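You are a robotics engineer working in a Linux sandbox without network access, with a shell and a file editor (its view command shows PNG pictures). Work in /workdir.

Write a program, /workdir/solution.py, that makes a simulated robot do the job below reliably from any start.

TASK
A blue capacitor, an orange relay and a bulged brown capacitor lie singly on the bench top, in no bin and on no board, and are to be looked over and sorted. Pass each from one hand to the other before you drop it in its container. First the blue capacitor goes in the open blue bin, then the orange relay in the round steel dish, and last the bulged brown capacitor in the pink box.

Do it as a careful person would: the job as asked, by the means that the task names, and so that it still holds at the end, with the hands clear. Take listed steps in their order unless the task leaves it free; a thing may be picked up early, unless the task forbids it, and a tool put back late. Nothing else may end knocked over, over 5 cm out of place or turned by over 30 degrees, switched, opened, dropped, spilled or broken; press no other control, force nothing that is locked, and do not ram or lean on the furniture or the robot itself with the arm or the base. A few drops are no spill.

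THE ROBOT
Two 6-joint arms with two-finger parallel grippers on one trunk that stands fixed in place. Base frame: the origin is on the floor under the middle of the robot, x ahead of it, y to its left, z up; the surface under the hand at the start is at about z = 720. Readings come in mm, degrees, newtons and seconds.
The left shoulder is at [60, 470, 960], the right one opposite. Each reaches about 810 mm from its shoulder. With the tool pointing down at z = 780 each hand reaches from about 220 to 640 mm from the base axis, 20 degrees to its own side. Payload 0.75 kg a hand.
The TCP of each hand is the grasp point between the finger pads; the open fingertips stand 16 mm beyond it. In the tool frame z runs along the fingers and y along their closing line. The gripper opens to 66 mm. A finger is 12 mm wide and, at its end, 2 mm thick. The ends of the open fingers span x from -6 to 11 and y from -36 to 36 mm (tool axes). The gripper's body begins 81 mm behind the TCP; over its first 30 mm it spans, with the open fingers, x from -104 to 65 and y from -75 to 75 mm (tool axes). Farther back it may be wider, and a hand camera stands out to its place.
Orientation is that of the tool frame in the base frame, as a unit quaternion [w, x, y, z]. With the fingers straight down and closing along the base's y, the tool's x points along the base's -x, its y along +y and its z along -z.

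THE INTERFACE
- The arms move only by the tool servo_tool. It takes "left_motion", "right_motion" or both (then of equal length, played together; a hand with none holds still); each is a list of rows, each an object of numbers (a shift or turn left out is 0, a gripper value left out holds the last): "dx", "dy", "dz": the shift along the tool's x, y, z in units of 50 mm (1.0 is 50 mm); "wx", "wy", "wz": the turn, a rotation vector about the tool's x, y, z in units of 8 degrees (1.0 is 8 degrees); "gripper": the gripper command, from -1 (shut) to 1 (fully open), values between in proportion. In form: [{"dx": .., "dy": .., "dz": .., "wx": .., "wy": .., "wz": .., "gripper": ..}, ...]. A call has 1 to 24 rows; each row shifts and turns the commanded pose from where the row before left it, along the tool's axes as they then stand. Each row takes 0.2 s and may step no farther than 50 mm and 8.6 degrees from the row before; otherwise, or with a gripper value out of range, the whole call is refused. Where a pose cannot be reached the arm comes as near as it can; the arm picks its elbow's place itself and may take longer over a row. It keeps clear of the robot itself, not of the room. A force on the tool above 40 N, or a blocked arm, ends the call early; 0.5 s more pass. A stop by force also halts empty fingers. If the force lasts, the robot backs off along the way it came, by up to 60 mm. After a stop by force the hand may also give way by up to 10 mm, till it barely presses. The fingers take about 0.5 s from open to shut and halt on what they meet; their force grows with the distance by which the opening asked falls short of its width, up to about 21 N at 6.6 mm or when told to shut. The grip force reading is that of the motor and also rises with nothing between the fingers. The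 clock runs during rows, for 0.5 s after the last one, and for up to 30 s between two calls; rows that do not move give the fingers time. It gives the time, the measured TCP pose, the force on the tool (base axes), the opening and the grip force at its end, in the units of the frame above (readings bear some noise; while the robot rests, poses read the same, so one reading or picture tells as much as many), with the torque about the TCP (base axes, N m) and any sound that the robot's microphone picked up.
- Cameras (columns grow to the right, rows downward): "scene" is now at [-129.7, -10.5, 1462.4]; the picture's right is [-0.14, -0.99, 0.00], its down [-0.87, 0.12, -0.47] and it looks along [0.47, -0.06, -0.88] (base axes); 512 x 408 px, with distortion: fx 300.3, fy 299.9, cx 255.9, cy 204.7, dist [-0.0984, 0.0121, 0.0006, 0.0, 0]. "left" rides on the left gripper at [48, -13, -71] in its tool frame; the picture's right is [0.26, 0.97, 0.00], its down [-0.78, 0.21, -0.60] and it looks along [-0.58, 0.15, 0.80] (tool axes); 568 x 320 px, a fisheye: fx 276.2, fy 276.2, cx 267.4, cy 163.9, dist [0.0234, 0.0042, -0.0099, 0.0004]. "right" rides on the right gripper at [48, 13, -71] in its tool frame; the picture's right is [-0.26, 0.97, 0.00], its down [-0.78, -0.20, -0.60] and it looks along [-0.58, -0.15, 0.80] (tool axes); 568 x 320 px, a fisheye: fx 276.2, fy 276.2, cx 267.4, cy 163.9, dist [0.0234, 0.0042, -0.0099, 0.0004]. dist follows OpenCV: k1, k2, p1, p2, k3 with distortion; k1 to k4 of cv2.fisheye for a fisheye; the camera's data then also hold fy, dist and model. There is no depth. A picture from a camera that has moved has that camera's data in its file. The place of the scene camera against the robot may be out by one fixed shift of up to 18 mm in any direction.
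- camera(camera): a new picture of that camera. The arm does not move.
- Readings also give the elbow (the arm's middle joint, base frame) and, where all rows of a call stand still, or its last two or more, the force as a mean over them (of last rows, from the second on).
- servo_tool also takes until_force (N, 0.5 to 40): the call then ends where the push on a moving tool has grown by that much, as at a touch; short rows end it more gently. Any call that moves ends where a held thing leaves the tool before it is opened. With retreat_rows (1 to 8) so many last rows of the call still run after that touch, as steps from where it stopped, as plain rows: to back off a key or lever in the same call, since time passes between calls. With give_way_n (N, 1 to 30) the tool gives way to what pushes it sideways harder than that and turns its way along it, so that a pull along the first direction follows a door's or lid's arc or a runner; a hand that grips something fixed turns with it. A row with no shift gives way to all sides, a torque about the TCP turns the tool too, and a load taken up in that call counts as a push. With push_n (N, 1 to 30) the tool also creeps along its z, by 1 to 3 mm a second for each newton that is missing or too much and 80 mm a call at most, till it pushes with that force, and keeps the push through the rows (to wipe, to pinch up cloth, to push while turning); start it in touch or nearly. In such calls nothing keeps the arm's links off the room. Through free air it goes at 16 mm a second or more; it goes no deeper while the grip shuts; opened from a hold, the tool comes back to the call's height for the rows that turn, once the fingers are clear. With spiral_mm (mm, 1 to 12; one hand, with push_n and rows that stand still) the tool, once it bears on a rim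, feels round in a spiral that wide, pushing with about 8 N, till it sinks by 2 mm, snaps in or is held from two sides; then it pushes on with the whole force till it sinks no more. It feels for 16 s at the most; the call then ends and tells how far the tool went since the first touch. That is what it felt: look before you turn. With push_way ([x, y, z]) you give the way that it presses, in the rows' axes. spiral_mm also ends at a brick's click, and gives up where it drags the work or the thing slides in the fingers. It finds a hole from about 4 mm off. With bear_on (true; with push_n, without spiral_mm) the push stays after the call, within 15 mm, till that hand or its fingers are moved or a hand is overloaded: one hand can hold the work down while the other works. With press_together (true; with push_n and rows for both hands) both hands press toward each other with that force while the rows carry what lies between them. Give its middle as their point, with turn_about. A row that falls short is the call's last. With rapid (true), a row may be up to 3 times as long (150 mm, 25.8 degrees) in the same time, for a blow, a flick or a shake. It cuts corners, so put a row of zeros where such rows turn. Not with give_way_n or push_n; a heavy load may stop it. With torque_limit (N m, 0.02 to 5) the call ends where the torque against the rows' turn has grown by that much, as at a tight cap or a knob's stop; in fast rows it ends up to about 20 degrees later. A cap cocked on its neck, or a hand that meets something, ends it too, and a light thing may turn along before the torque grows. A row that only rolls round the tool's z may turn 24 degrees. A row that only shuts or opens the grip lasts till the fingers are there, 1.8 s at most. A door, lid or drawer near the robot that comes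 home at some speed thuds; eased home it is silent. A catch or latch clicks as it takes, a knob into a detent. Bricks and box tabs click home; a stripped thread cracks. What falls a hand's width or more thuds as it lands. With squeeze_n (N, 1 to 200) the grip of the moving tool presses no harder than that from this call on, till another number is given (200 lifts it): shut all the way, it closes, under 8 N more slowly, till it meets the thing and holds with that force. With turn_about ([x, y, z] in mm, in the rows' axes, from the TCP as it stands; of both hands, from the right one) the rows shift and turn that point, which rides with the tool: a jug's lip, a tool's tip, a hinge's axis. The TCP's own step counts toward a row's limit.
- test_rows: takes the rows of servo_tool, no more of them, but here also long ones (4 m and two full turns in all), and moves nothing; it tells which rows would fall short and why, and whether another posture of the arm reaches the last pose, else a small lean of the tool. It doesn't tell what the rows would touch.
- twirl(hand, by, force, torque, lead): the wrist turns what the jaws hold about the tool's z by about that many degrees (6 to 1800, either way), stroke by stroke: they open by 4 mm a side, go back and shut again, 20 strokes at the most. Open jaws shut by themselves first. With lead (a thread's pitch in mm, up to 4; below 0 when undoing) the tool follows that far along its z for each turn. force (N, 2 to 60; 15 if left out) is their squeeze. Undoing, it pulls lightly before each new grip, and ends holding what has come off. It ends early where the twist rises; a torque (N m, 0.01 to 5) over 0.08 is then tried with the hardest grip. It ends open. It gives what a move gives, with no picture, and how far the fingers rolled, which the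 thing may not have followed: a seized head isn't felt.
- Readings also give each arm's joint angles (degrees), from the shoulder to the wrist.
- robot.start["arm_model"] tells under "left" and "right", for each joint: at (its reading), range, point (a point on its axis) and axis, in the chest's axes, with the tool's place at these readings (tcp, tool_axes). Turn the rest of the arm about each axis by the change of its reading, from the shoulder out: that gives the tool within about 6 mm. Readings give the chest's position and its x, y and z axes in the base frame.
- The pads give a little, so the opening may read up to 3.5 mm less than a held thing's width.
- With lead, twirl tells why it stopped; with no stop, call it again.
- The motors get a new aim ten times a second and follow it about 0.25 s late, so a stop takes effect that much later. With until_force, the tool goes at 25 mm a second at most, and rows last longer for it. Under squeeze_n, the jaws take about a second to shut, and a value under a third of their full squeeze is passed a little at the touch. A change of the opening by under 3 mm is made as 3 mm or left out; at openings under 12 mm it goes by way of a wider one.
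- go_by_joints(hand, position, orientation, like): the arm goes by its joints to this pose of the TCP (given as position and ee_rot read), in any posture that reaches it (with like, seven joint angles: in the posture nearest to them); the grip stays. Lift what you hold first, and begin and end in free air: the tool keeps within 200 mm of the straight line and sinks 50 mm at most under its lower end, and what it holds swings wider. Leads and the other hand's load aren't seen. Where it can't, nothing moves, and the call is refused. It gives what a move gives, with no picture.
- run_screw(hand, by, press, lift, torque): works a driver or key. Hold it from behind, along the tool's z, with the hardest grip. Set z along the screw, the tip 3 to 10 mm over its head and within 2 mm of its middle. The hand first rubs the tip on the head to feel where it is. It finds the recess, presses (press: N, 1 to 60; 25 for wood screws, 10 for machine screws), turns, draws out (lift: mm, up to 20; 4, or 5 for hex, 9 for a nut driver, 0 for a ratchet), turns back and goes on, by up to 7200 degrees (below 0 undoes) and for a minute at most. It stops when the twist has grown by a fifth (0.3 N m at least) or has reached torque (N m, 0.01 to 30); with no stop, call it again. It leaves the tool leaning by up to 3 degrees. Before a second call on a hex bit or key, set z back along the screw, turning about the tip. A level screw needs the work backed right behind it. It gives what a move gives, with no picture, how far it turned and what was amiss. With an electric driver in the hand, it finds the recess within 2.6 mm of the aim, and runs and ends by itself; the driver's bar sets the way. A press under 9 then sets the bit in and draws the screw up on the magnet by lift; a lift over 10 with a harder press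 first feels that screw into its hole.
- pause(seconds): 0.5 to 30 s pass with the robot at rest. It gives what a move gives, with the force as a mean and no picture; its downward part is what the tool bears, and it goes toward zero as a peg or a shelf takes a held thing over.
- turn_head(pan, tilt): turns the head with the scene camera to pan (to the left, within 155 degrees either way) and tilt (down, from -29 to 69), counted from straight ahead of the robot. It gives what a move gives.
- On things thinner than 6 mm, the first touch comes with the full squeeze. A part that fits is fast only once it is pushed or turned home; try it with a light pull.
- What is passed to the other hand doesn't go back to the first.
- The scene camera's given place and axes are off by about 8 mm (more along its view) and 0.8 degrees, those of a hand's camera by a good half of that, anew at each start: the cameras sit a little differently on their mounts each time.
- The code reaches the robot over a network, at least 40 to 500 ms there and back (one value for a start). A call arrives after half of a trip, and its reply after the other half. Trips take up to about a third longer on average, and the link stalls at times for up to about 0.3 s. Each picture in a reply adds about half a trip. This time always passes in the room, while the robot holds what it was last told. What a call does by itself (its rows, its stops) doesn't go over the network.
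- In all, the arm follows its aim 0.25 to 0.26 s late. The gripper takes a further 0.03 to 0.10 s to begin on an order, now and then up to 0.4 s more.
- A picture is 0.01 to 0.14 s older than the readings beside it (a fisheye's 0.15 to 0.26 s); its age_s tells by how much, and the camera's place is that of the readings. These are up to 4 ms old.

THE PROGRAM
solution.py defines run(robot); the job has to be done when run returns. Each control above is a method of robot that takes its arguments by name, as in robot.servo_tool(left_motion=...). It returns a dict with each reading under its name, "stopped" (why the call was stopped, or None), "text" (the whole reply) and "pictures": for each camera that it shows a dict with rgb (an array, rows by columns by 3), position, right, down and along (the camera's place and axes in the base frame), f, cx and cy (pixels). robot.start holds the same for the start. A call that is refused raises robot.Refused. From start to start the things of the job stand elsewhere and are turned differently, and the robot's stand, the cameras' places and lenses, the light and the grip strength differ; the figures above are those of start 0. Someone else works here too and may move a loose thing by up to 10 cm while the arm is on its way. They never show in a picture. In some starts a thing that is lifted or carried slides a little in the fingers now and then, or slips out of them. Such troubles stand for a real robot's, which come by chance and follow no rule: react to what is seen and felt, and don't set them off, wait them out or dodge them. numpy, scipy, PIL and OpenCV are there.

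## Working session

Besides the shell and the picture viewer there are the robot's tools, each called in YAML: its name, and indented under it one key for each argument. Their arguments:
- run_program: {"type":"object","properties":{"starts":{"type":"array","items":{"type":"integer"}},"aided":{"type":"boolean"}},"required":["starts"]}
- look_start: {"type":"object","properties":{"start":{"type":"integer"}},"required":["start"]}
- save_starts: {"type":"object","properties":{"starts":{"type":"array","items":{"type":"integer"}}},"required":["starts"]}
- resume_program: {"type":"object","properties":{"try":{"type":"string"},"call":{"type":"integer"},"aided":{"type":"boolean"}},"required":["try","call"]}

Start 0 reads:
t: 0.0
left_position: [335.4, 112.8, 1024.7]
left_ee_rot: [-0.004, 0.001, 1.0, 0.004]
left_wrist_force: [0.0, 0.5, 0.2]
left_wrist_torque: [-0.01, -0.01, 0.01]
left_opening: 66.0
left_grip_force: 0.1
left_joint angles: [52.3, 18.9, 0.0, 71.1, 0.1, 90.7, 52.2]
left_elbow: [154.0, 348.9, 1225.0]
right_position: [415.9, -300.6, 1016.4]
right_ee_rot: [-0.005, 0.0, 1.0, -0.003]
right_wrist_force: [0.1, 0.1, -0.2]
right_wrist_torque: [-0.02, 0.05, 0.05]
right_opening: 66.0
right_grip_force: 0.0
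right_joint angles: [25.5, 7.6, 0.0, 88.8, 0.0, 84.3, 25.4]
right_elbow: [149.0, -428.0, 1250.1]
chest position: [-0.1, 0.1, 960.0]
chest axes: [[1.0, -0.0002, 0.0], [0.0002, 1.0, 0.0], [0.0, 0.0, 1.0]]
head pan, tilt: [-7.8, 61.8]
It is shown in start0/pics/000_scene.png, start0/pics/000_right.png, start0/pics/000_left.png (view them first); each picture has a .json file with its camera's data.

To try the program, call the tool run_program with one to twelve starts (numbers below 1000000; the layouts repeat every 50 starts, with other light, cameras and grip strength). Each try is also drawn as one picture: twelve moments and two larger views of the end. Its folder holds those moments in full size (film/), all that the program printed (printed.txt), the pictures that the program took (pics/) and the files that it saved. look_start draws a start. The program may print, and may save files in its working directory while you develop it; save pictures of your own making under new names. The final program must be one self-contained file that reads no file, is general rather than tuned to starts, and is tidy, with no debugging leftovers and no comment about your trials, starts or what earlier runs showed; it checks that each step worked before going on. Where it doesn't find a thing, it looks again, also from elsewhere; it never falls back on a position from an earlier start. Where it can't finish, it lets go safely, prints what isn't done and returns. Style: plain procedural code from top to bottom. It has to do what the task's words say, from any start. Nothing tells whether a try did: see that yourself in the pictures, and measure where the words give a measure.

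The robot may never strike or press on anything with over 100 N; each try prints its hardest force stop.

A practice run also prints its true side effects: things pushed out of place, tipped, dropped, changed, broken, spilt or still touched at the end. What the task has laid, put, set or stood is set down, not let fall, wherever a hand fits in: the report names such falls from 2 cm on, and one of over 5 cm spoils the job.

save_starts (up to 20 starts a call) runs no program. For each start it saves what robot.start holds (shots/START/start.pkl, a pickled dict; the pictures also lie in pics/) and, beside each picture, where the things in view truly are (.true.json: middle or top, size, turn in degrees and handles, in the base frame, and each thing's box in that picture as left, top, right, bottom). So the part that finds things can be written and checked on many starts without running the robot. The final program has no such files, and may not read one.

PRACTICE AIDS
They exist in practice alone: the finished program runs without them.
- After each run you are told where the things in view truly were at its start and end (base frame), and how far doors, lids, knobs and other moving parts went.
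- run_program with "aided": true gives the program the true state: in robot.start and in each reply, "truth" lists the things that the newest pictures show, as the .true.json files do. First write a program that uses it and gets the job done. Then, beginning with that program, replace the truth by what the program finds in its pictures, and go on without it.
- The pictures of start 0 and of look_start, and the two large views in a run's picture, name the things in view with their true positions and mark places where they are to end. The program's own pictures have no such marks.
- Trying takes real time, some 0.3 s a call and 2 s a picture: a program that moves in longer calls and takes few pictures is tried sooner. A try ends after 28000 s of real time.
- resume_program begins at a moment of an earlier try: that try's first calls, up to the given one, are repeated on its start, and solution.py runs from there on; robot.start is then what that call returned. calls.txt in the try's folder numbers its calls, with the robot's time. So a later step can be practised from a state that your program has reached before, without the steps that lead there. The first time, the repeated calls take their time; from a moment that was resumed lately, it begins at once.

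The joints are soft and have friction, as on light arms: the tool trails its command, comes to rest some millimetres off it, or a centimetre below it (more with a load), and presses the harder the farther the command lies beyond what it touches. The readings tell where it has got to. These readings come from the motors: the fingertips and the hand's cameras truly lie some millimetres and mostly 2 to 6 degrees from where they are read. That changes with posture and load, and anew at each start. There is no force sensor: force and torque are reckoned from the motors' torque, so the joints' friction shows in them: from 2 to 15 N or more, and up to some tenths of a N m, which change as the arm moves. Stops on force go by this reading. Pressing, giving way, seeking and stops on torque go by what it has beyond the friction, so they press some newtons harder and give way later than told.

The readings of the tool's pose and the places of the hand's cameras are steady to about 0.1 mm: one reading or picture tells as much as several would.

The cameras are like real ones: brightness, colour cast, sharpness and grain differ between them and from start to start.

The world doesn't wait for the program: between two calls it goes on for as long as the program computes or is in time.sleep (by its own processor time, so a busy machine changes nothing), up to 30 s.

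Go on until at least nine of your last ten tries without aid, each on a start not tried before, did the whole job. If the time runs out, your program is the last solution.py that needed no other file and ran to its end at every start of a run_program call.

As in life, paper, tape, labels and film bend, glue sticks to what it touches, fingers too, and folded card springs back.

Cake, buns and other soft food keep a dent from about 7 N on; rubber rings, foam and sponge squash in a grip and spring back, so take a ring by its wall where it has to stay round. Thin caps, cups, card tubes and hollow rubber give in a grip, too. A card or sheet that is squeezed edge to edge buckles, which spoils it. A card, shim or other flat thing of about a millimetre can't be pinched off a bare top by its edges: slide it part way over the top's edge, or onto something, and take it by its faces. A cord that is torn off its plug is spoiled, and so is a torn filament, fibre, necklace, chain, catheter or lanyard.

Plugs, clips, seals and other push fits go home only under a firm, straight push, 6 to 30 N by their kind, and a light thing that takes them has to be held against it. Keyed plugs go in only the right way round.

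```bash
cd /workdir; ls -laR . | head -50; cat start0/pics/*.json; nproc; python3 -c "import cv2, scipy, numpy, sys; print(cv2.__version__, scipy.__version__, numpy.__version__, sys.version)"
```

```text
.:
total 16
drwxr-xr-x  4 agent agent 4096 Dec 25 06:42 .
drwxr-xr-x 22 root  root  4096 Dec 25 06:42 ..
drwxr-xr-x  2 agent agent 4096 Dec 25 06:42 pics
drwxr-xr-x  3 agent agent 4096 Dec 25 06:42 start0

./pics:
total 8
drwxr-xr-x 2 agent agent 4096 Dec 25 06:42 .
drwxr-xr-x 4 agent agent 4096 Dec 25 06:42 ..

./start0:
total 12
drwxr-xr-x 3 agent agent 4096 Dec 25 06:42 .
drwxr-xr-x 4 agent agent 4096 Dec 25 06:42 ..
drwxr-xr-x 2 agent agent 4096 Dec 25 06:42 pics

./start0/pics:
total 808
drwxr-xr-x 2 agent agent   4096 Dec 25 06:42 .
drwxr-xr-x 3 agent agent   4096 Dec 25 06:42 ..
-rw-r--r-- 1 agent agent    272 Jan  1  1970 000_left.json
-rw-r--r-- 1 agent agent 284325 Jan  1  1970 000_left.png
-rw-r--r-- 1 agent agent    271 Jan  1  1970 000_right.json
-rw-r--r-- 1 agent agent 241432 Jan  1  1970 000_right.png
-rw-r--r-- 1 agent agent    273 Jan  1  1970 000_scene.json
-rw-r--r-- 1 agent agent 275964 Jan  1  1970 000_scene.png
{"position": [289.1, 100.5, 1095.4], "right": [-0.2552, 0.9669, 0.0112], "down": [0.7812, 0.1994, 0.5916], "along": [0.5697, 0.1597, -0.8061], "f": 276.2, "cx": 267.4, "cy": 163.9, "fy": 276.2, "dist": [0.0234, 0.0042, -0.0099, 0.0004], "model": "fisheye", "age_s": 0.178}{"position": [368.2, -287.0, 1087.5], "right": [0.2545, 0.9671, -0.008], "down": [0.7821, -0.201, 0.5899], "along": [0.5689, -0.1564, -0.8074], "f": 276.2, "cx": 267.4, "cy": 163.9, "fy": 276.2, "dist": [0.0234, 0.0042, -0.0099, 0.0004], "model": "fisheye", "age_s": 0.2}{"position": [-129.7, -10.5, 1462.4], "right": [-0.1359, -0.9907, 0.0], "down": [-0.8731, 0.1197, -0.4726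], "along": [0.4682, -0.0642, -0.8813], "f": 300.3, "cx": 255.9, "cy": 204.7, "fy": 299.9, "dist": [-0.0984, 0.0121, 0.0006, 0.0, 0], "model": "radial", "age_s": 0.101}2
4.12.0 1.16.1 2.3.5 3.13.15 (main, Aug  5 2026, 12:25:43) [GCC 15.3.0]
```

View /workdir/start0/pics/000_scene.png

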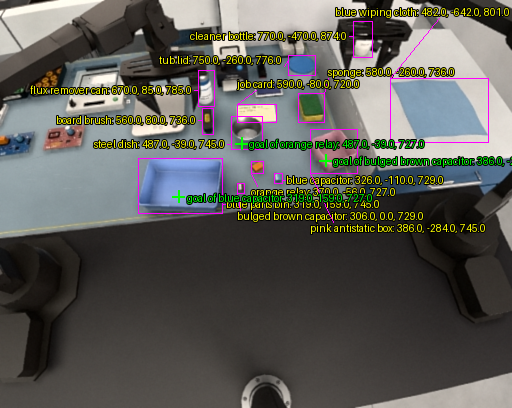

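View /workdir/start0/pics/000_right.png

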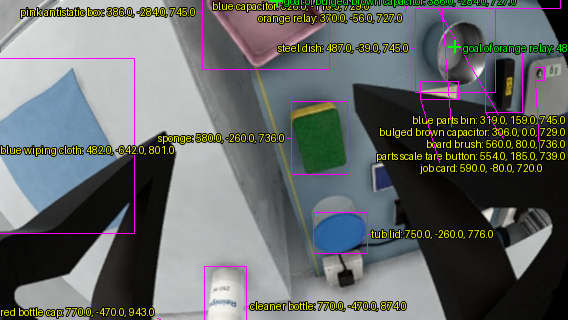

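View /workdir/start0/pics/000_left.png

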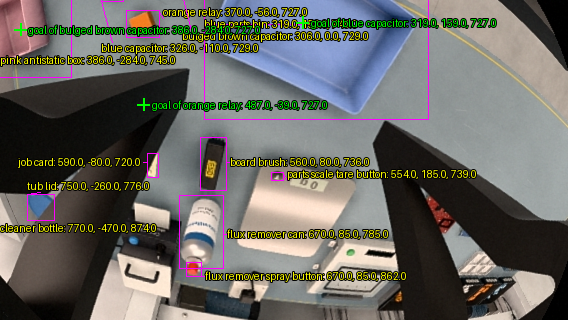

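save_starts:
  starts: [0,1,2,3,4,5,6,7,8,9,10,11,12,13,14,15,16,17,18,19]

```text
shots/0: start.pkl, pics/000_scene.true.json, pics/000_right.true.json, pics/000_left.true.json
shots/1: start.pkl, pics/000_scene.true.json, pics/000_right.true.json, pics/000_left.true.json
shots/2: start.pkl, pics/000_scene.true.json, pics/000_right.true.json, pics/000_left.true.json
shots/3: start.pkl, pics/000_scene.true.json, pics/000_right.true.json, pics/000_left.true.json
shots/4: start.pkl, pics/000_scene.true.json, pics/000_right.true.json, pics/000_left.true.json
shots/5: start.pkl, pics/000_scene.true.json, pics/000_right.true.json, pics/000_left.true.json
shots/6: start.pkl, pics/000_scene.true.json, pics/000_right.true.json, pics/000_left.true.json
shots/7: start.pkl, pics/000_scene.true.json, pics/000_right.true.json, pics/000_left.true.json
shots/8: start.pkl, pics/000_scene.true.json, pics/000_right.true.json, pics/000_left.true.json
shots/9: start.pkl, pics/000_scene.true.json, pics/000_right.true.json, pics/000_left.true.json
shots/10: start.pkl, pics/000_scene.true.json, pics/000_right.true.json, pics/000_left.true.json
shots/11: start.pkl, pics/000_scene.true.json, pics/000_right.true.json, pics/000_left.true.json
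shots/12: start.pkl, pics/000_scene.true.json, pics/000_right.true.json, pics/000_left.true.json
shots/13: start.pkl, pics/000_scene.true.json, pics/000_right.true.json, pics/000_left.true.json
shots/14: start.pkl, pics/000_scene.true.json, pics/000_right.true.json, pics/000_left.true.json
shots/15: start.pkl, pics/000_scene.true.json, pics/000_right.true.json, pics/000_left.true.json
shots/16: start.pkl, pics/000_scene.true.json, pics/000_right.true.json, pics/000_left.true.json
shots/17: start.pkl, pics/000_scene.true.json, pics/000_right.true.json, pics/000_left.true.json
shots/18: start.pkl, pics/000_scene.true.json, pics/000_right.true.json, pics/000_left.true.json
shots/19: start.pkl, pics/000_scene.true.json, pics/000_right.true.json, pics/000_left.true.json
```

```bash
cd /workdir; ls shots/0 shots/0/pics; cat shots/0/pics/000_scene.true.json; python3 -c "
import pickle
s=pickle.load(open('shots/0/start.pkl','rb'))
for k,v in s.items():
    if k=='pictures':
        for c,p in v.items(): print(c,{a:(b if a!='rgb' else b.shape) for a,b in p.items()})
    else: print(k,repr(v))
"
```

```text
shots/0:
pics
start.pkl

shots/0/pics:
000_left.json
000_left.png
000_left.true.json
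000_right.json
000_right.png
000_right.true.json
000_scene.json
000_scene.png
000_scene.true.json
{"time_s": 0.0, "things": [{"name": "blue capacitor", "centre": [326.0, -110.0, 729.0], "size": [18.0, 18.0, 28.0], "yaw": -90.0, "tilt": 90, "foot_top_z": [718.0, 740.0], "box": [274, 173, 282, 183]}, {"name": "blue parts bin", "centre": [319.0, 159.0, 745.0], "size": [210.0, 150.0, 50.0], "yaw": 80.0, "tilt": 0, "foot_top_z": [720.0, 770.0], "box": [138, 158, 222, 213]}, {"name": "orange relay", "centre": [370.0, -56.0, 727.0], "size": [29.0, 15.0, 24.0], "yaw": -60.0, "tilt": 90, "foot_top_z": [720.0, 735.0], "box": [251, 161, 263, 173]}, {"name": "steel dish", "centre": [487.0, -39.0, 745.0], "size": [92.0, 90.0, 50.0], "yaw": 67.0, "tilt": 0, "foot_top_z": [720.0, 770.0], "box": [231, 116, 262, 149]}, {"name": "bulged brown capacitor", "centre": [306.0, 0.0, 729.0], "size": [18.0, 18.0, 28.0], "yaw": -90.0, "tilt": 90, "foot_top_z": [718.0, 740.0], "box": [237, 183, 244, 193]}, {"name": "pink antistatic box", "centre": [386.0, -284.0, 745.0], "size": [100.0, 100.0, 50.0], "yaw": -72.0, "tilt": 0, "foot_top_z": [720.0, 770.0], "box": [310, 129, 357, 173]}, {"name": "sponge", "centre": [580.0, -260.0, 736.0], "corners": [[625.0, -290.0, 749.0], [625.0, -230.0, 723.0], [535.0, -230.0, 723.0], [535.0, -290.0, 723.0]], "top_z": 752.0, "box": [298, 93, 324, 122]}, {"name": "board brush", "centre": [560.0, 80.0, 736.0], "size": [90.0, 28.0, 32.0], "yaw": 0.0, "tilt": 0, "foot_top_z": [720.0, 752.0], "box": [202, 108, 213, 134]}, {"name": "parts scale tare button", "centre": [554.0, 185.0, 739.0], "handles": [[554.0, 185.0, 741.0]], "moves": "slides", "axis": [0.0, 0.0, -1.0], "now": -0.0, "shut_open": [0.0, 2.0]}, {"name": "flux remover spray button", "centre": [670.0, 85.0, 862.0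], "handles": [[670.0, 85.0, 869.0]], "moves": "slides", "axis": [0.0, 0.0, -1.0], "now": -0.0, "shut_open": [0.0, 3.0]}, {"name": "red bottle cap", "centre": [770.0, -470.0, 943.0], "size": [30.0, 30.0, 16.0], "yaw": -90.0, "tilt": 0, "foot_top_z": [935.0, 951.0]}, {"name": "blue wiping cloth", "centre": [482.0, -642.0, 801.0], "corners": [[596.0, -762.0, 801.0], [601.0, -523.0, 801.0], [359.0, -516.0, 801.0], [355.0, -755.0, 802.0]], "top_z": 803.0, "own_corners": [[359.0, -516.0, 801.0], [355.0, -755.0, 802.0], [596.0, -762.0, 801.0], [601.0, -523.0, 801.0]], "lies_open": 1.0, "box": [390, 78, 488, 142]}, {"name": "job card", "centre": [590.0, -80.0, 720.0], "size": [127.0, 76.0, 0.0], "yaw": -93.0, "tilt": 0, "foot_top_z": [720.0, 720.0], "box": [237, 104, 276, 122]}, {"name": "flux remover can", "centre": [670.0, 85.0, 785.0], "size": [52.0, 52.0, 130.0], "yaw": -90.0, "tilt": 0, "foot_top_z": [720.0, 850.0], "box": [198, 70, 214, 106]}, {"name": "tub lid", "centre": [750.0, -260.0, 776.0], "size": [96.0, 96.0, 10.0], "yaw": -90.0, "tilt": 0, "foot_top_z": [771.0, 781.0], "box": [288, 55, 315, 75]}, {"name": "cleaner bottle", "centre": [770.0, -470.0, 874.0], "size": [56.0, 56.0, 148.0], "yaw": -90.0, "tilt": 0, "foot_top_z": [800.0, 948.0], "box": [353, 21, 372, 57]}]}stopped None
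text 't: 0.0\nleft_position: [335.4, 112.8, 1024.7]\nleft_ee_rot: [-0.004, 0.001, 1.0, 0.004]\nleft_wrist_force: [0.0, 0.5, 0.2]\nleft_wrist_torque: [-0.01, -0.01, 0.01]\nleft_opening: 66.0\nleft_grip_force: 0.1\nleft_joint angles: [52.3, 18.9, 0.0, 71.1, 0.1, 90.7, 52.2]\nleft_elbow: [154.0, 348.9, 1225.0]\nright_position: [415.9, -300.6, 1016.4]\nright_ee_rot: [-0.005, 0.0, 1.0, -0.003]\nright_wrist_force: [0.1, 0.1, -0.2]\nright_wrist_torque: [-0.02, 0.05, 0.05]\nright_opening: 66.0\nright_grip_force: 0.0\nright_joint angles: [25.5, 7.6, 0.0, 88.8, 0.0, 84.3, 25.4]\nright_elbow: [149.0, -428.0, 1250.1]\nchest position: [-0.1, 0.1, 960.0]\nchest axes: [[1.0, -0.0002, 0.0], [0.0002, 1.0, 0.0], [0.0, 0.0, 1.0]]\nhead pan, tilt: [-7.8, 61.8]'
t 0.0
left_position [335.4, 112.8, 1024.7]
left_ee_rot [-0.004, 0.001, 1.0, 0.004]
left_wrist_force [0.0, 0.5, 0.2]
left_wrist_torque [-0.01, -0.01, 0.01]
left_opening 66.0
left_grip_force 0.1
left_joint angles [52.3, 18.9, 0.0, 71.1, 0.1, 90.7, 52.2]
left_elbow [154.0, 348.9, 1225.0]
right_position [415.9, -300.6, 1016.4]
right_ee_rot [-0.005, 0.0, 1.0, -0.003]
right_wrist_force [0.1, 0.1, -0.2]
right_wrist_torque [-0.02, 0.05, 0.05]
right_opening 66.0
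right_grip_force 0.0
right_joint angles [25.5, 7.6, 0.0, 88.8, 0.0, 84.3, 25.4]
right_elbow [149.0, -428.0, 1250.1]
chest position [-0.1, 0.1, 960.0]
chest axes [[1.0, -0.0002, 0.0], [0.0002, 1.0, 0.0], [0.0, 0.0, 1.0]]
head pan, tilt [-7.8, 61.8]
scene {'position': array([-129.7,  -10.5, 1462.4]), 'right': array([-0.1359, -0.9907,  0.    ]), 'down': array([-0.8731,  0.1197, -0.4726]), 'along': array([ 0.4682, -0.0642, -0.8813]), 'f': 300.3, 'cx': 255.9, 'cy': 204.7, 'fy': 299.9, 'dist': array([-0.0984,  0.0121,  0.0006,  0.    ,  0.    ]), 'model': 'radial', 'age_s': 0.101, 'rgb': (408, 512, 3)}
right {'position': array([ 368.2, -287. , 1087.5]), 'right': array([ 0.2545,  0.9671, -0.008 ]), 'down': array([ 0.7821, -0.201 ,  0.5899]), 'along': array([ 0.5689, -0.1564, -0.8074]), 'f': 276.2, 'cx': 267.4, 'cy': 163.9, 'fy': 276.2, 'dist': array([ 0.0234,  0.0042, -0.0099,  0.0004]), 'model': 'fisheye', 'age_s': 0.2, 'rgb': (320, 568, 3)}
left {'position': array([ 289.1,  100.5, 1095.4]), 'right': array([-0.2552,  0.9669,  0.0112]), 'down': array([0.7812, 0.1994, 0.5916]), 'along': array([ 0.5697,  0.1597, -0.8061]), 'f': 276.2, 'cx': 267.4, 'cy': 163.9, 'fy': 276.2, 'dist': array([ 0.0234,  0.0042, -0.0099,  0.0004]), 'model': 'fisheye', 'age_s': 0.178, 'rgb': (320, 568, 3)}
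arm_model {'left': {'at': [52.3, 18.89, 0.0, 71.14, 0.1, 90.73, 52.19], 'range': [[-175.0, 175.0], [-104.0, 70.0], [0.0, 0.0], [2.0, 178.0], [-175.0, 175.0], [-105.0, 126.0], [-175.0, 175.0]], 'point': [[60.0, 470.0, -48.0], [60.0, 470.0, 0.0], [60.0, 470.0, 0.0], [153.8, 348.6, 264.6], [276.1, 190.3, 264.5], [337.3, 111.2, 264.5], [336.3, 112.2, 159.7]], 'axis': [[0.0, 0.0, -1.0], [0.7912, 0.6115, 0.0], [0.0, 0.0, 0.0], [0.7912, 0.6115, 0.0], [-0.6115, 0.7912, 0.0004], [0.7912, 0.6115, -0.0017], [0.0094, -0.0093, 0.9999]], 'slides': [False, False, False, False, False, False, False], 'tcp': [335.5, 113.1, 64.7], 'tool_axes': [[-1.0, 0.001, 0.0086], [0.0011, 1.0, 0.0093], [-0.0086, 0.0093, -0.9999]]}, 'right': {'at': [25.49, 7.57, 0.0, 88.83, -0.03, 84.29, 25.39], 'range': [[-175.0, 175.0], [-104.0, 70.0], [0.0, 0.0], [2.0, 178.0], [-175.0, 175.0], [-105.0, 126.0], [-175.0, 175.0]], 'point': [[60.0, -470.0, -48.1], [60.0, -470.0, 0.0], [60.0, -470.0, 0.0], [149.0, -427.6, 289.5], [328.4, -342.1, 267.3], [418.1, -299.3, 256.1], [417.0, -299.9, 151.4]], 'axis': [[0.0, 0.0, 1.0], [-0.4303, 0.9027, 0.0], [0.0, 0.0, 0.0], [-0.4303, 0.9027, 0.0], [0.8971, 0.4276, -0.1114], [-0.4304, 0.9027, -0.0005], [-0.0106, -0.0056, -0.9999]], 'slides': [False, False, False, False, False, False, False], 'tcp': [416.0, -300.4, 56.4], 'tool_axes': [[-1.0, -0.001, 0.0098], [-0.001, 1.0, -0.0056], [-0.0098, -0.0056, -0.9999]]}}
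```

save_starts:
  starts: [20,21,22,23,24,25,26,27,28,29]

```text
shots/20: start.pkl, pics/000_scene.true.json, pics/000_right.true.json, pics/000_left.true.json
shots/21: start.pkl, pics/000_scene.true.json, pics/000_right.true.json, pics/000_left.true.json
shots/22: start.pkl, pics/000_scene.true.json, pics/000_right.true.json, pics/000_left.true.json
shots/23: start.pkl, pics/000_scene.true.json, pics/000_right.true.json, pics/000_left.true.json
shots/24: start.pkl, pics/000_scene.true.json, pics/000_right.true.json, pics/000_left.true.json
shots/25: start.pkl, pics/000_scene.true.json, pics/000_right.true.json, pics/000_left.true.json
shots/26: start.pkl, pics/000_scene.true.json, pics/000_right.true.json, pics/000_left.true.json
shots/27: start.pkl, pics/000_scene.true.json, pics/000_right.true.json, pics/000_left.true.json
shots/28: start.pkl, pics/000_scene.true.json, pics/000_right.true.json, pics/000_left.true.json
shots/29: start.pkl, pics/000_scene.true.json, pics/000_right.true.json, pics/000_left.true.json
```

```bash
cd /workdir; mkdir -p tmp; cat > tmp/summ.py <<'E'
import pickle,json,glob,numpy as np
from PIL import Image
N=['blue capacitor','orange relay','bulged brown capacitor','blue parts bin','steel dish','pink antistatic box']
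ims=[]
for i in range(20):
    s=pickle.load(open(f'shots/{i}/start.pkl','rb'))
    th={}
    for c in ['scene','left','right']:
        for t in json.load(open(f'shots/{i}/pics/000_{c}.true.json'))['things']: th[t['name']]=t
    print(i,s['left_position'],s['right_position'],s['text'].split('\n')[-1], s['pictures']['scene']['position'], s['chest position'])
    for n in N:
        t=th.get(n); print('   ',n,t and (t['centre'],t['size'],t['yaw'],t['tilt'],t['foot_top_z']))
    print('    other',[n for n in th if n not in N])
    ims.append(s['pictures']['scene']['rgb'])
for k in range(0,20,6):
    g=ims[k:k+6]
    while len(g)<6: g.append(np.zeros_like(g[0]))
    Image.fromarray(np.vstack([np.hstack(g[:3]),np.hstack(g[3:])])).save(f'tmp/m{k}.png')
E
python3 tmp/summ.py
```

```text
0 [335.4, 112.8, 1024.7] [415.9, -300.6, 1016.4] head pan, tilt: [-7.8, 61.8] [-129.7  -10.5 1462.4] [-0.1, 0.1, 960.0]
    blue capacitor ([326.0, -110.0, 729.0], [18.0, 18.0, 28.0], -90.0, 90, [718.0, 740.0])
    orange relay ([370.0, -56.0, 727.0], [29.0, 15.0, 24.0], -60.0, 90, [720.0, 735.0])
    bulged brown capacitor ([306.0, 0.0, 729.0], [18.0, 18.0, 28.0], -90.0, 90, [718.0, 740.0])
    blue parts bin ([319.0, 159.0, 745.0], [210.0, 150.0, 50.0], 80.0, 0, [720.0, 770.0])
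    steel dish ([487.0, -39.0, 745.0], [92.0, 90.0, 50.0], 67.0, 0, [720.0, 770.0])
    pink antistatic box ([386.0, -284.0, 745.0], [100.0, 100.0, 50.0], -72.0, 0, [720.0, 770.0])
    other ['sponge', 'board brush', 'parts scale tare button', 'flux remover spray button', 'red bottle cap', 'blue wiping cloth', 'job card', 'flux remover can', 'tub lid', 'cleaner bottle']
1 [386.8, 158.4, 980.6] [271.9, -100.8, 1077.6] head pan, tilt: [20.5, 64.3] [-137.7   25.8 1459.2] [-0.0, 0.0, 960.2]
    blue capacitor ([276.0, -110.0, 729.0], [18.0, 18.0, 28.0], -90.0, 90, [718.0, 740.0])
    orange relay ([320.0, -56.0, 727.0], [29.0, 15.0, 24.0], -60.0, 90, [720.0, 735.0])
    bulged brown capacitor ([256.0, 0.0, 729.0], [18.0, 18.0, 28.0], -90.0, 90, [718.0, 740.0])
    blue parts bin ([311.0, 250.0, 745.0], [210.0, 150.0, 50.0], 108.0, 0, [720.0, 770.0])
    steel dish ([440.0, -15.0, 745.0], [92.0, 90.0, 50.0], -97.0, 0, [720.0, 770.0])
    pink antistatic box ([376.0, -170.0, 745.0], [100.0, 100.0, 50.0], 105.0, 0, [720.0, 770.0])
    other ['parts scale tare button', 'flux remover spray button', 'board brush', 'flux remover can', 'parts scale', 'job card', 'label printer switch', 'print button']
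2 [392.3, 212.6, 995.6] [330.8, -125.9, 1004.6] head pan, tilt: [-0.9, 46.3] [-107.2   -1.6 1486.6] [0.1, -0.0, 960.1]
    blue capacitor ([326.0, -60.0, 729.0], [18.0, 18.0, 28.0], -90.0, 90, [718.0, 740.0])
    orange relay ([370.0, -6.0, 727.0], [29.0, 15.0, 24.0], -60.0, 90, [720.0, 735.0])
    bulged brown capacitor ([306.0, 50.0, 729.0], [18.0, 18.0, 28.0], -90.0, 90, [718.0, 740.0])
    blue parts bin ([359.0, 247.0, 745.0], [210.0, 150.0, 50.0], -157.0, 0, [720.0, 770.0])
    steel dish ([479.0, -13.0, 745.0], [92.0, 90.0, 50.0], -38.0, 0, [720.0, 770.0])
    pink antistatic box ([456.0, -237.0, 745.0], [100.0, 100.0, 50.0], 97.0, 0, [720.0, 770.0])
    other ['parts scale tare button', 'flux remover spray button', 'board brush', 'flux remover can', 'parts scale', 'sponge', 'job card', 'label printer switch']
3 [325.7, 139.3, 989.8] [327.2, -135.2, 992.3] head pan, tilt: [2.5, 58.1] [-123.2    3.7 1467.6] [-0.0, 0.0, 959.9]
    blue capacitor ([326.0, -110.0, 729.0], [18.0, 18.0, 28.0], -90.0, 90, [718.0, 740.0])
    orange relay ([370.0, -56.0, 727.0], [29.0, 15.0, 24.0], -60.0, 90, [720.0, 735.0])
    bulged brown capacitor ([306.0, 0.0, 729.0], [18.0, 18.0, 28.0], -90.0, 90, [718.0, 740.0])
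    blue parts bin ([341.0, 186.0, 745.0], [210.0, 150.0, 50.0], -110.0, 0, [720.0, 770.0])
    steel dish ([471.0, -65.0, 745.0], [92.0, 90.0, 50.0], -6.0, 0, [720.0, 770.0])
    pink antistatic box ([424.0, -191.0, 745.0], [100.0, 100.0, 50.0], 178.0, 0, [720.0, 770.0])
    other ['parts scale tare button', 'board brush', 'flux remover spray button', 'job card', 'sponge', 'flux remover can', 'parts scale']
4 [273.4, 96.5, 1065.1] [376.0, -182.8, 997.1] head pan, tilt: [18.6, 59.3] [-129.3   26.1 1465.9] [-0.1, -0.1, 960.0]
    blue capacitor ([326.0, -60.0, 729.0], [18.0, 18.0, 28.0], -90.0, 90, [718.0, 740.0])
    orange relay ([370.0, -6.0, 727.0], [29.0, 15.0, 24.0], -60.0, 90, [720.0, 735.0])
    bulged brown capacitor ([306.0, 50.0, 729.0], [18.0, 18.0, 28.0], -90.0, 90, [718.0, 740.0])
    blue parts bin ([324.0, 177.0, 745.0], [210.0, 150.0, 50.0], -170.0, 0, [720.0, 770.0])
    steel dish ([470.0, -30.0, 745.0], [92.0, 90.0, 50.0], 28.0, 0, [720.0, 770.0])
    pink antistatic box ([297.0, -168.0, 745.0], [100.0, 100.0, 50.0], 91.0, 0, [720.0, 770.0])
    other ['sponge', 'job card', 'blue ink pad', 'tub lid', 'board brush', 'flux remover spray button', 'parts scale tare button']
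5 [394.4, 139.2, 956.0] [327.7, -133.8, 1007.6] head pan, tilt: [-10.2, 45.8] [-108.2  -17.8 1487.5] [-0.0, -0.0, 960.0]
    blue capacitor ([326.0, -60.0, 729.0], [18.0, 18.0, 28.0], -90.0, 90, [718.0, 740.0])
    orange relay ([370.0, -6.0, 727.0], [29.0, 15.0, 24.0], -60.0, 90, [720.0, 735.0])
    bulged brown capacitor ([306.0, 50.0, 729.0], [18.0, 18.0, 28.0], -90.0, 90, [718.0, 740.0])
    blue parts bin ([333.0, 195.0, 745.0], [210.0, 150.0, 50.0], 171.0, 0, [720.0, 770.0])
    steel dish ([469.0, -50.0, 745.0], [92.0, 90.0, 50.0], 122.0, 0, [720.0, 770.0])
    pink antistatic box ([378.0, -207.0, 745.0], [100.0, 100.0, 50.0], -10.0, 0, [720.0, 770.0])
    other ['board brush', 'parts scale tare button', 'flux remover spray button', 'flux remover can', 'job card', 'parts scale', 'sponge', 'label printer switch', 'print button', 'blue ink pad']
6 [342.7, 90.1, 986.8] [375.0, -184.4, 978.7] head pan, tilt: [8.2, 55.1] [-119.6   12.7 1472.2] [0.2, 0.0, 959.9]
    blue capacitor ([326.0, -110.0, 729.0], [18.0, 18.0, 28.0], -90.0, 90, [718.0, 740.0])
    orange relay ([370.0, -56.0, 727.0], [29.0, 15.0, 24.0], -60.0, 90, [720.0, 735.0])
    bulged brown capacitor ([306.0, 0.0, 729.0], [18.0, 18.0, 28.0], -90.0, 90, [718.0, 740.0])
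    blue parts bin ([365.0, 196.0, 745.0], [210.0, 150.0, 50.0], 145.0, 0, [720.0, 770.0])
    steel dish ([479.0, -76.0, 745.0], [92.0, 90.0, 50.0], -84.0, 0, [720.0, 770.0])
    pink antistatic box ([398.0, -218.0, 745.0], [100.0, 100.0, 50.0], 115.0, 0, [720.0, 770.0])
    other ['sponge', 'board brush', 'parts scale tare button', 'flux remover spray button', 'job card', 'flux remover can', 'blue ink pad', 'parts scale', 'tub lid', 'print button']
7 [367.5, 199.2, 992.1] [264.9, -118.8, 1066.9] head pan, tilt: [6.8, 47.9] [-109.7   11.5 1483.9] [0.1, 0.1, 960.1]
    blue capacitor ([326.0, -60.0, 729.0], [18.0, 18.0, 28.0], -90.0, 90, [718.0, 740.0])
    orange relay ([370.0, -6.0, 727.0], [29.0, 15.0, 24.0], -60.0, 90, [720.0, 735.0])
    bulged brown capacitor ([306.0, 50.0, 729.0], [18.0, 18.0, 28.0], -90.0, 90, [718.0, 740.0])
    blue parts bin ([330.0, 222.0, 745.0], [210.0, 150.0, 50.0], 53.0, 0, [720.0, 770.0])
    steel dish ([498.0, -38.0, 745.0], [92.0, 90.0, 50.0], -84.0, 0, [720.0, 770.0])
    pink antistatic box ([411.0, -187.0, 745.0], [100.0, 100.0, 50.0], -19.0, 0, [720.0, 770.0])
    other ['parts scale tare button', 'board brush', 'flux remover spray button', 'flux remover can', 'parts scale', 'job card']
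8 [361.5, 210.6, 1039.0] [273.9, -94.1, 1059.3] head pan, tilt: [9.1, 61.9] [-130.1   12.3 1462.3] [0.2, 0.0, 960.0]
    blue capacitor ([276.0, -60.0, 729.0], [18.0, 18.0, 28.0], -90.0, 90, [718.0, 740.0])
    orange relay ([320.0, -6.0, 727.0], [29.0, 15.0, 24.0], -60.0, 90, [720.0, 735.0])
    bulged brown capacitor ([256.0, 50.0, 729.0], [18.0, 18.0, 28.0], -90.0, 90, [718.0, 740.0])
    blue parts bin ([319.0, 295.0, 745.0], [210.0, 150.0, 50.0], 72.0, 0, [720.0, 770.0])
    steel dish ([415.0, 8.0, 745.0], [92.0, 90.0, 50.0], 18.0, 0, [720.0, 770.0])
    pink antistatic box ([318.0, -226.0, 745.0], [100.0, 100.0, 50.0], -16.0, 0, [720.0, 770.0])
    other ['flux remover spray button', 'parts scale tare button', 'board brush', 'flux remover can', 'parts scale', 'sponge', 'job card', 'label printer switch']
9 [344.3, 82.8, 998.7] [362.0, -209.3, 1038.2] head pan, tilt: [-1.6, 66.3] [-136.4   -2.  1456.7] [0.1, 0.0, 960.1]
    blue capacitor ([276.0, -110.0, 729.0], [18.0, 18.0, 28.0], -90.0, 90, [718.0, 740.0])
    orange relay ([320.0, -56.0, 727.0], [29.0, 15.0, 24.0], -60.0, 90, [720.0, 735.0])
    bulged brown capacitor ([256.0, 0.0, 729.0], [18.0, 18.0, 28.0], -90.0, 90, [718.0, 740.0])
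    blue parts bin ([312.0, 158.0, 745.0], [210.0, 150.0, 50.0], 120.0, 0, [720.0, 770.0])
    steel dish ([410.0, -53.0, 745.0], [92.0, 90.0, 50.0], 88.0, 0, [720.0, 770.0])
    pink antistatic box ([360.0, -265.0, 745.0], [100.0, 100.0, 50.0], 91.0, 0, [720.0, 770.0])
    other ['board brush', 'flux remover spray button', 'parts scale tare button', 'sponge', 'flux remover can', 'job card', 'parts scale', 'blue ink pad', 'tub lid', 'label printer switch']
10 [268.9, 109.1, 1076.0] [361.4, -209.8, 1044.9] head pan, tilt: [-0.4, 67.2] [-1.3800e+02 -5.0000e-01  1.4556e+03] [0.1, -0.0, 960.0]
    blue capacitor ([276.0, -110.0, 729.0], [18.0, 18.0, 28.0], -90.0, 90, [718.0, 740.0])
    orange relay ([320.0, -56.0, 727.0], [29.0, 15.0, 24.0], -60.0, 90, [720.0, 735.0])
    bulged brown capacitor ([256.0, 0.0, 729.0], [18.0, 18.0, 28.0], -90.0, 90, [718.0, 740.0])
    blue parts bin ([346.0, 170.0, 745.0], [210.0, 150.0, 50.0], -102.0, 0, [720.0, 770.0])
    steel dish ([410.0, -56.0, 745.0], [92.0, 90.0, 50.0], 91.0, 0, [720.0, 770.0])
    pink antistatic box ([390.0, -217.0, 745.0], [100.0, 100.0, 50.0], -134.0, 0, [720.0, 770.0])
    other ['sponge', 'job card', 'flux remover spray button', 'board brush', 'parts scale tare button', 'blue ink pad', 'tub lid']
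11 [422.2, 277.6, 1042.0] [327.3, -134.4, 997.7] head pan, tilt: [8.2, 60.1] [-127.    11.5 1464.8] [0.1, -0.0, 960.0]
    blue capacitor ([276.0, -60.0, 729.0], [18.0, 18.0, 28.0], -90.0, 90, [718.0, 740.0])
    orange relay ([320.0, -6.0, 727.0], [29.0, 15.0, 24.0], -60.0, 90, [720.0, 735.0])
    bulged brown capacitor ([256.0, 50.0, 729.0], [18.0, 18.0, 28.0], -90.0, 90, [718.0, 740.0])
    blue parts bin ([322.0, 250.0, 745.0], [210.0, 150.0, 50.0], 162.0, 0, [720.0, 770.0])
    steel dish ([421.0, 45.0, 745.0], [92.0, 90.0, 50.0], 177.0, 0, [720.0, 770.0])
    pink antistatic box ([387.0, -166.0, 745.0], [100.0, 100.0, 50.0], -35.0, 0, [720.0, 770.0])
    other ['flux remover spray button', 'parts scale tare button', 'sponge', 'board brush', 'parts scale', 'flux remover can', 'job card', 'green start button', 'blue ink pad', 'label printer switch']
12 [329.6, 129.5, 1012.8] [358.8, -215.1, 977.4] head pan, tilt: [2.5, 66.0] [-136.1    3.1 1456.9] [-0.1, -0.1, 960.0]
    blue capacitor ([276.0, -110.0, 729.0], [18.0, 18.0, 28.0], -90.0, 90, [718.0, 740.0])
    orange relay ([320.0, -56.0, 727.0], [29.0, 15.0, 24.0], -60.0, 90, [720.0, 735.0])
    bulged brown capacitor ([256.0, 0.0, 729.0], [18.0, 18.0, 28.0], -90.0, 90, [718.0, 740.0])
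    blue parts bin ([309.0, 227.0, 745.0], [210.0, 150.0, 50.0], 84.0, 0, [720.0, 770.0])
    steel dish ([414.0, -74.0, 745.0], [92.0, 90.0, 50.0], 51.0, 0, [720.0, 770.0])
    pink antistatic box ([323.0, -251.0, 745.0], [100.0, 100.0, 50.0], 19.0, 0, [720.0, 770.0])
    other ['sponge', 'parts scale tare button', 'flux remover spray button', 'board brush', 'job card', 'flux remover can', 'blue ink pad', 'parts scale', 'tub lid', 'parts tub']
13 [285.5, 54.0, 1055.1] [363.4, -206.7, 1048.8] head pan, tilt: [-10.5, 64.3] [-134.4  -13.5 1459. ] [0.0, 0.0, 960.2]
    blue capacitor ([276.0, -160.0, 729.0], [18.0, 18.0, 28.0], -90.0, 90, [718.0, 740.0])
    orange relay ([320.0, -106.0, 727.0], [29.0, 15.0, 24.0], -60.0, 90, [720.0, 735.0])
    bulged brown capacitor ([256.0, -50.0, 729.0], [18.0, 18.0, 28.0], -90.0, 90, [718.0, 740.0])
    blue parts bin ([331.0, 114.0, 745.0], [210.0, 150.0, 50.0], 174.0, 0, [720.0, 770.0])
    steel dish ([444.0, -81.0, 745.0], [92.0, 90.0, 50.0], -97.0, 0, [720.0, 770.0])
    pink antistatic box ([356.0, -249.0, 745.0], [100.0, 100.0, 50.0], -170.0, 0, [720.0, 770.0])
    other ['sponge', 'job card', 'flux remover spray button', 'board brush', 'parts scale tare button', 'blue ink pad', 'flux remover can', 'print button', 'tub lid']
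14 [340.2, 97.8, 987.8] [270.9, -102.8, 1059.5] head pan, tilt: [12.3, 45.6] [-108.5   21.5 1487.9] [0.0, 0.0, 959.9]
    blue capacitor ([326.0, -110.0, 729.0], [18.0, 18.0, 28.0], -90.0, 90, [718.0, 740.0])
    orange relay ([370.0, -56.0, 727.0], [29.0, 15.0, 24.0], -60.0, 90, [720.0, 735.0])
    bulged brown capacitor ([306.0, 0.0, 729.0], [18.0, 18.0, 28.0], -90.0, 90, [718.0, 740.0])
    blue parts bin ([379.0, 224.0, 745.0], [210.0, 150.0, 50.0], -82.0, 0, [720.0, 770.0])
    steel dish ([489.0, -29.0, 745.0], [92.0, 90.0, 50.0], 95.0, 0, [720.0, 770.0])
    pink antistatic box ([417.0, -239.0, 745.0], [100.0, 100.0, 50.0], 131.0, 0, [720.0, 770.0])
    other ['board brush', 'parts scale tare button', 'flux remover spray button', 'flux remover can', 'job card', 'parts scale']
15 [320.2, 150.8, 1067.1] [393.7, -140.0, 955.5] head pan, tilt: [8.9, 66.0] [-136.7   11.  1457. ] [-0.0, -0.1, 959.9]
    blue capacitor ([276.0, -110.0, 729.0], [18.0, 18.0, 28.0], -90.0, 90, [718.0, 740.0])
    orange relay ([320.0, -56.0, 727.0], [29.0, 15.0, 24.0], -60.0, 90, [720.0, 735.0])
    bulged brown capacitor ([256.0, 0.0, 729.0], [18.0, 18.0, 28.0], -90.0, 90, [718.0, 740.0])
    blue parts bin ([310.0, 218.0, 745.0], [210.0, 150.0, 50.0], -116.0, 0, [720.0, 770.0])
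    steel dish ([426.0, -5.0, 745.0], [92.0, 90.0, 50.0], 91.0, 0, [720.0, 770.0])
    pink antistatic box ([372.0, -190.0, 745.0], [100.0, 100.0, 50.0], 108.0, 0, [720.0, 770.0])
    other ['job card', 'sponge', 'board brush', 'flux remover spray button', 'blue ink pad', 'flux remover can', 'print button', 'tub lid', 'parts scale tare button', 'label printer switch']
16 [334.1, 117.4, 1046.6] [340.4, -243.7, 1083.1] head pan, tilt: [-1.0, 52.3] [-114.8   -1.6 1476.5] [0.1, 0.1, 960.0]
    blue capacitor ([326.0, -110.0, 729.0], [18.0, 18.0, 28.0], -90.0, 90, [718.0, 740.0])
    orange relay ([370.0, -56.0, 727.0], [29.0, 15.0, 24.0], -60.0, 90, [720.0, 735.0])
    bulged brown capacitor ([306.0, 0.0, 729.0], [18.0, 18.0, 28.0], -90.0, 90, [718.0, 740.0])
    blue parts bin ([381.0, 166.0, 745.0], [210.0, 150.0, 50.0], -78.0, 0, [720.0, 770.0])
    steel dish ([485.0, -73.0, 745.0], [92.0, 90.0, 50.0], 25.0, 0, [720.0, 770.0])
    pink antistatic box ([367.0, -261.0, 745.0], [100.0, 100.0, 50.0], 132.0, 0, [720.0, 770.0])
    other ['parts scale tare button', 'flux remover spray button', 'board brush', 'flux remover can', 'sponge']
17 [288.3, 36.6, 1084.0] [408.7, -379.1, 1002.8] head pan, tilt: [4.9, 61.7] [-129.1    6.6 1462.6] [0.1, 0.1, 960.0]
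    blue capacitor ([326.0, -160.0, 729.0], [18.0, 18.0, 28.0], -90.0, 90, [718.0, 740.0])
    orange relay ([370.0, -106.0, 727.0], [29.0, 15.0, 24.0], -60.0, 90, [720.0, 735.0])
    bulged brown capacitor ([306.0, -50.0, 729.0], [18.0, 18.0, 28.0], -90.0, 90, [718.0, 740.0])
    blue parts bin ([311.0, 143.0, 745.0], [210.0, 150.0, 50.0], 90.0, 0, [720.0, 770.0])
    steel dish ([462.0, -138.0, 745.0], [92.0, 90.0, 50.0], 73.0, 0, [720.0, 770.0])
    pink antistatic box ([329.0, -332.0, 745.0], [100.0, 100.0, 50.0], -102.0, 0, [720.0, 770.0])
    other ['sponge', 'blue wiping cloth', 'red bottle cap', 'cleaner bottle', 'tub lid', 'job card', 'parts tub', 'board brush', 'flux remover spray button', 'blue ink pad']
18 [330.2, 128.2, 1012.7] [265.8, -115.6, 1074.1] head pan, tilt: [19.1, 64.6] [-137.6   24.1 1458.8] [0.2, -0.2, 960.0]
    blue capacitor ([326.0, -60.0, 729.0], [18.0, 18.0, 28.0], -90.0, 90, [718.0, 740.0])
    orange relay ([370.0, -6.0, 727.0], [29.0, 15.0, 24.0], -60.0, 90, [720.0, 735.0])
    bulged brown capacitor ([306.0, 50.0, 729.0], [18.0, 18.0, 28.0], -90.0, 90, [718.0, 740.0])
    blue parts bin ([348.0, 213.0, 745.0], [210.0, 150.0, 50.0], 62.0, 0, [720.0, 770.0])
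    steel dish ([479.0, -6.0, 745.0], [92.0, 90.0, 50.0], 179.0, 0, [720.0, 770.0])
    pink antistatic box ([328.0, -195.0, 745.0], [100.0, 100.0, 50.0], 84.0, 0, [720.0, 770.0])
    other ['board brush', 'parts scale tare button', 'flux remover spray button', 'flux remover can', 'job card']
19 [351.2, 46.6, 1022.2] [397.1, -322.3, 1080.8] head pan, tilt: [-15.5, 64.9] [-136.8  -19.4 1458.2] [-0.0, 0.1, 960.0]
    blue capacitor ([276.0, -160.0, 729.0], [18.0, 18.0, 28.0], -90.0, 90, [718.0, 740.0])
    orange relay ([320.0, -106.0, 727.0], [29.0, 15.0, 24.0], -60.0, 90, [720.0, 735.0])
    bulged brown capacitor ([256.0, -50.0, 729.0], [18.0, 18.0, 28.0], -90.0, 90, [718.0, 740.0])
    blue parts bin ([323.0, 118.0, 745.0], [210.0, 150.0, 50.0], -29.0, 0, [720.0, 770.0])
    steel dish ([402.0, -128.0, 745.0], [92.0, 90.0, 50.0], -97.0, 0, [720.0, 770.0])
    pink antistatic box ([319.0, -279.0, 745.0], [100.0, 100.0, 50.0], 85.0, 0, [720.0, 770.0])
    other ['flux remover spray button', 'board brush', 'parts scale tare button', 'flux remover can', 'sponge', 'job card', 'parts scale', 'red bottle cap', 'label printer switch', 'tub lid']
```

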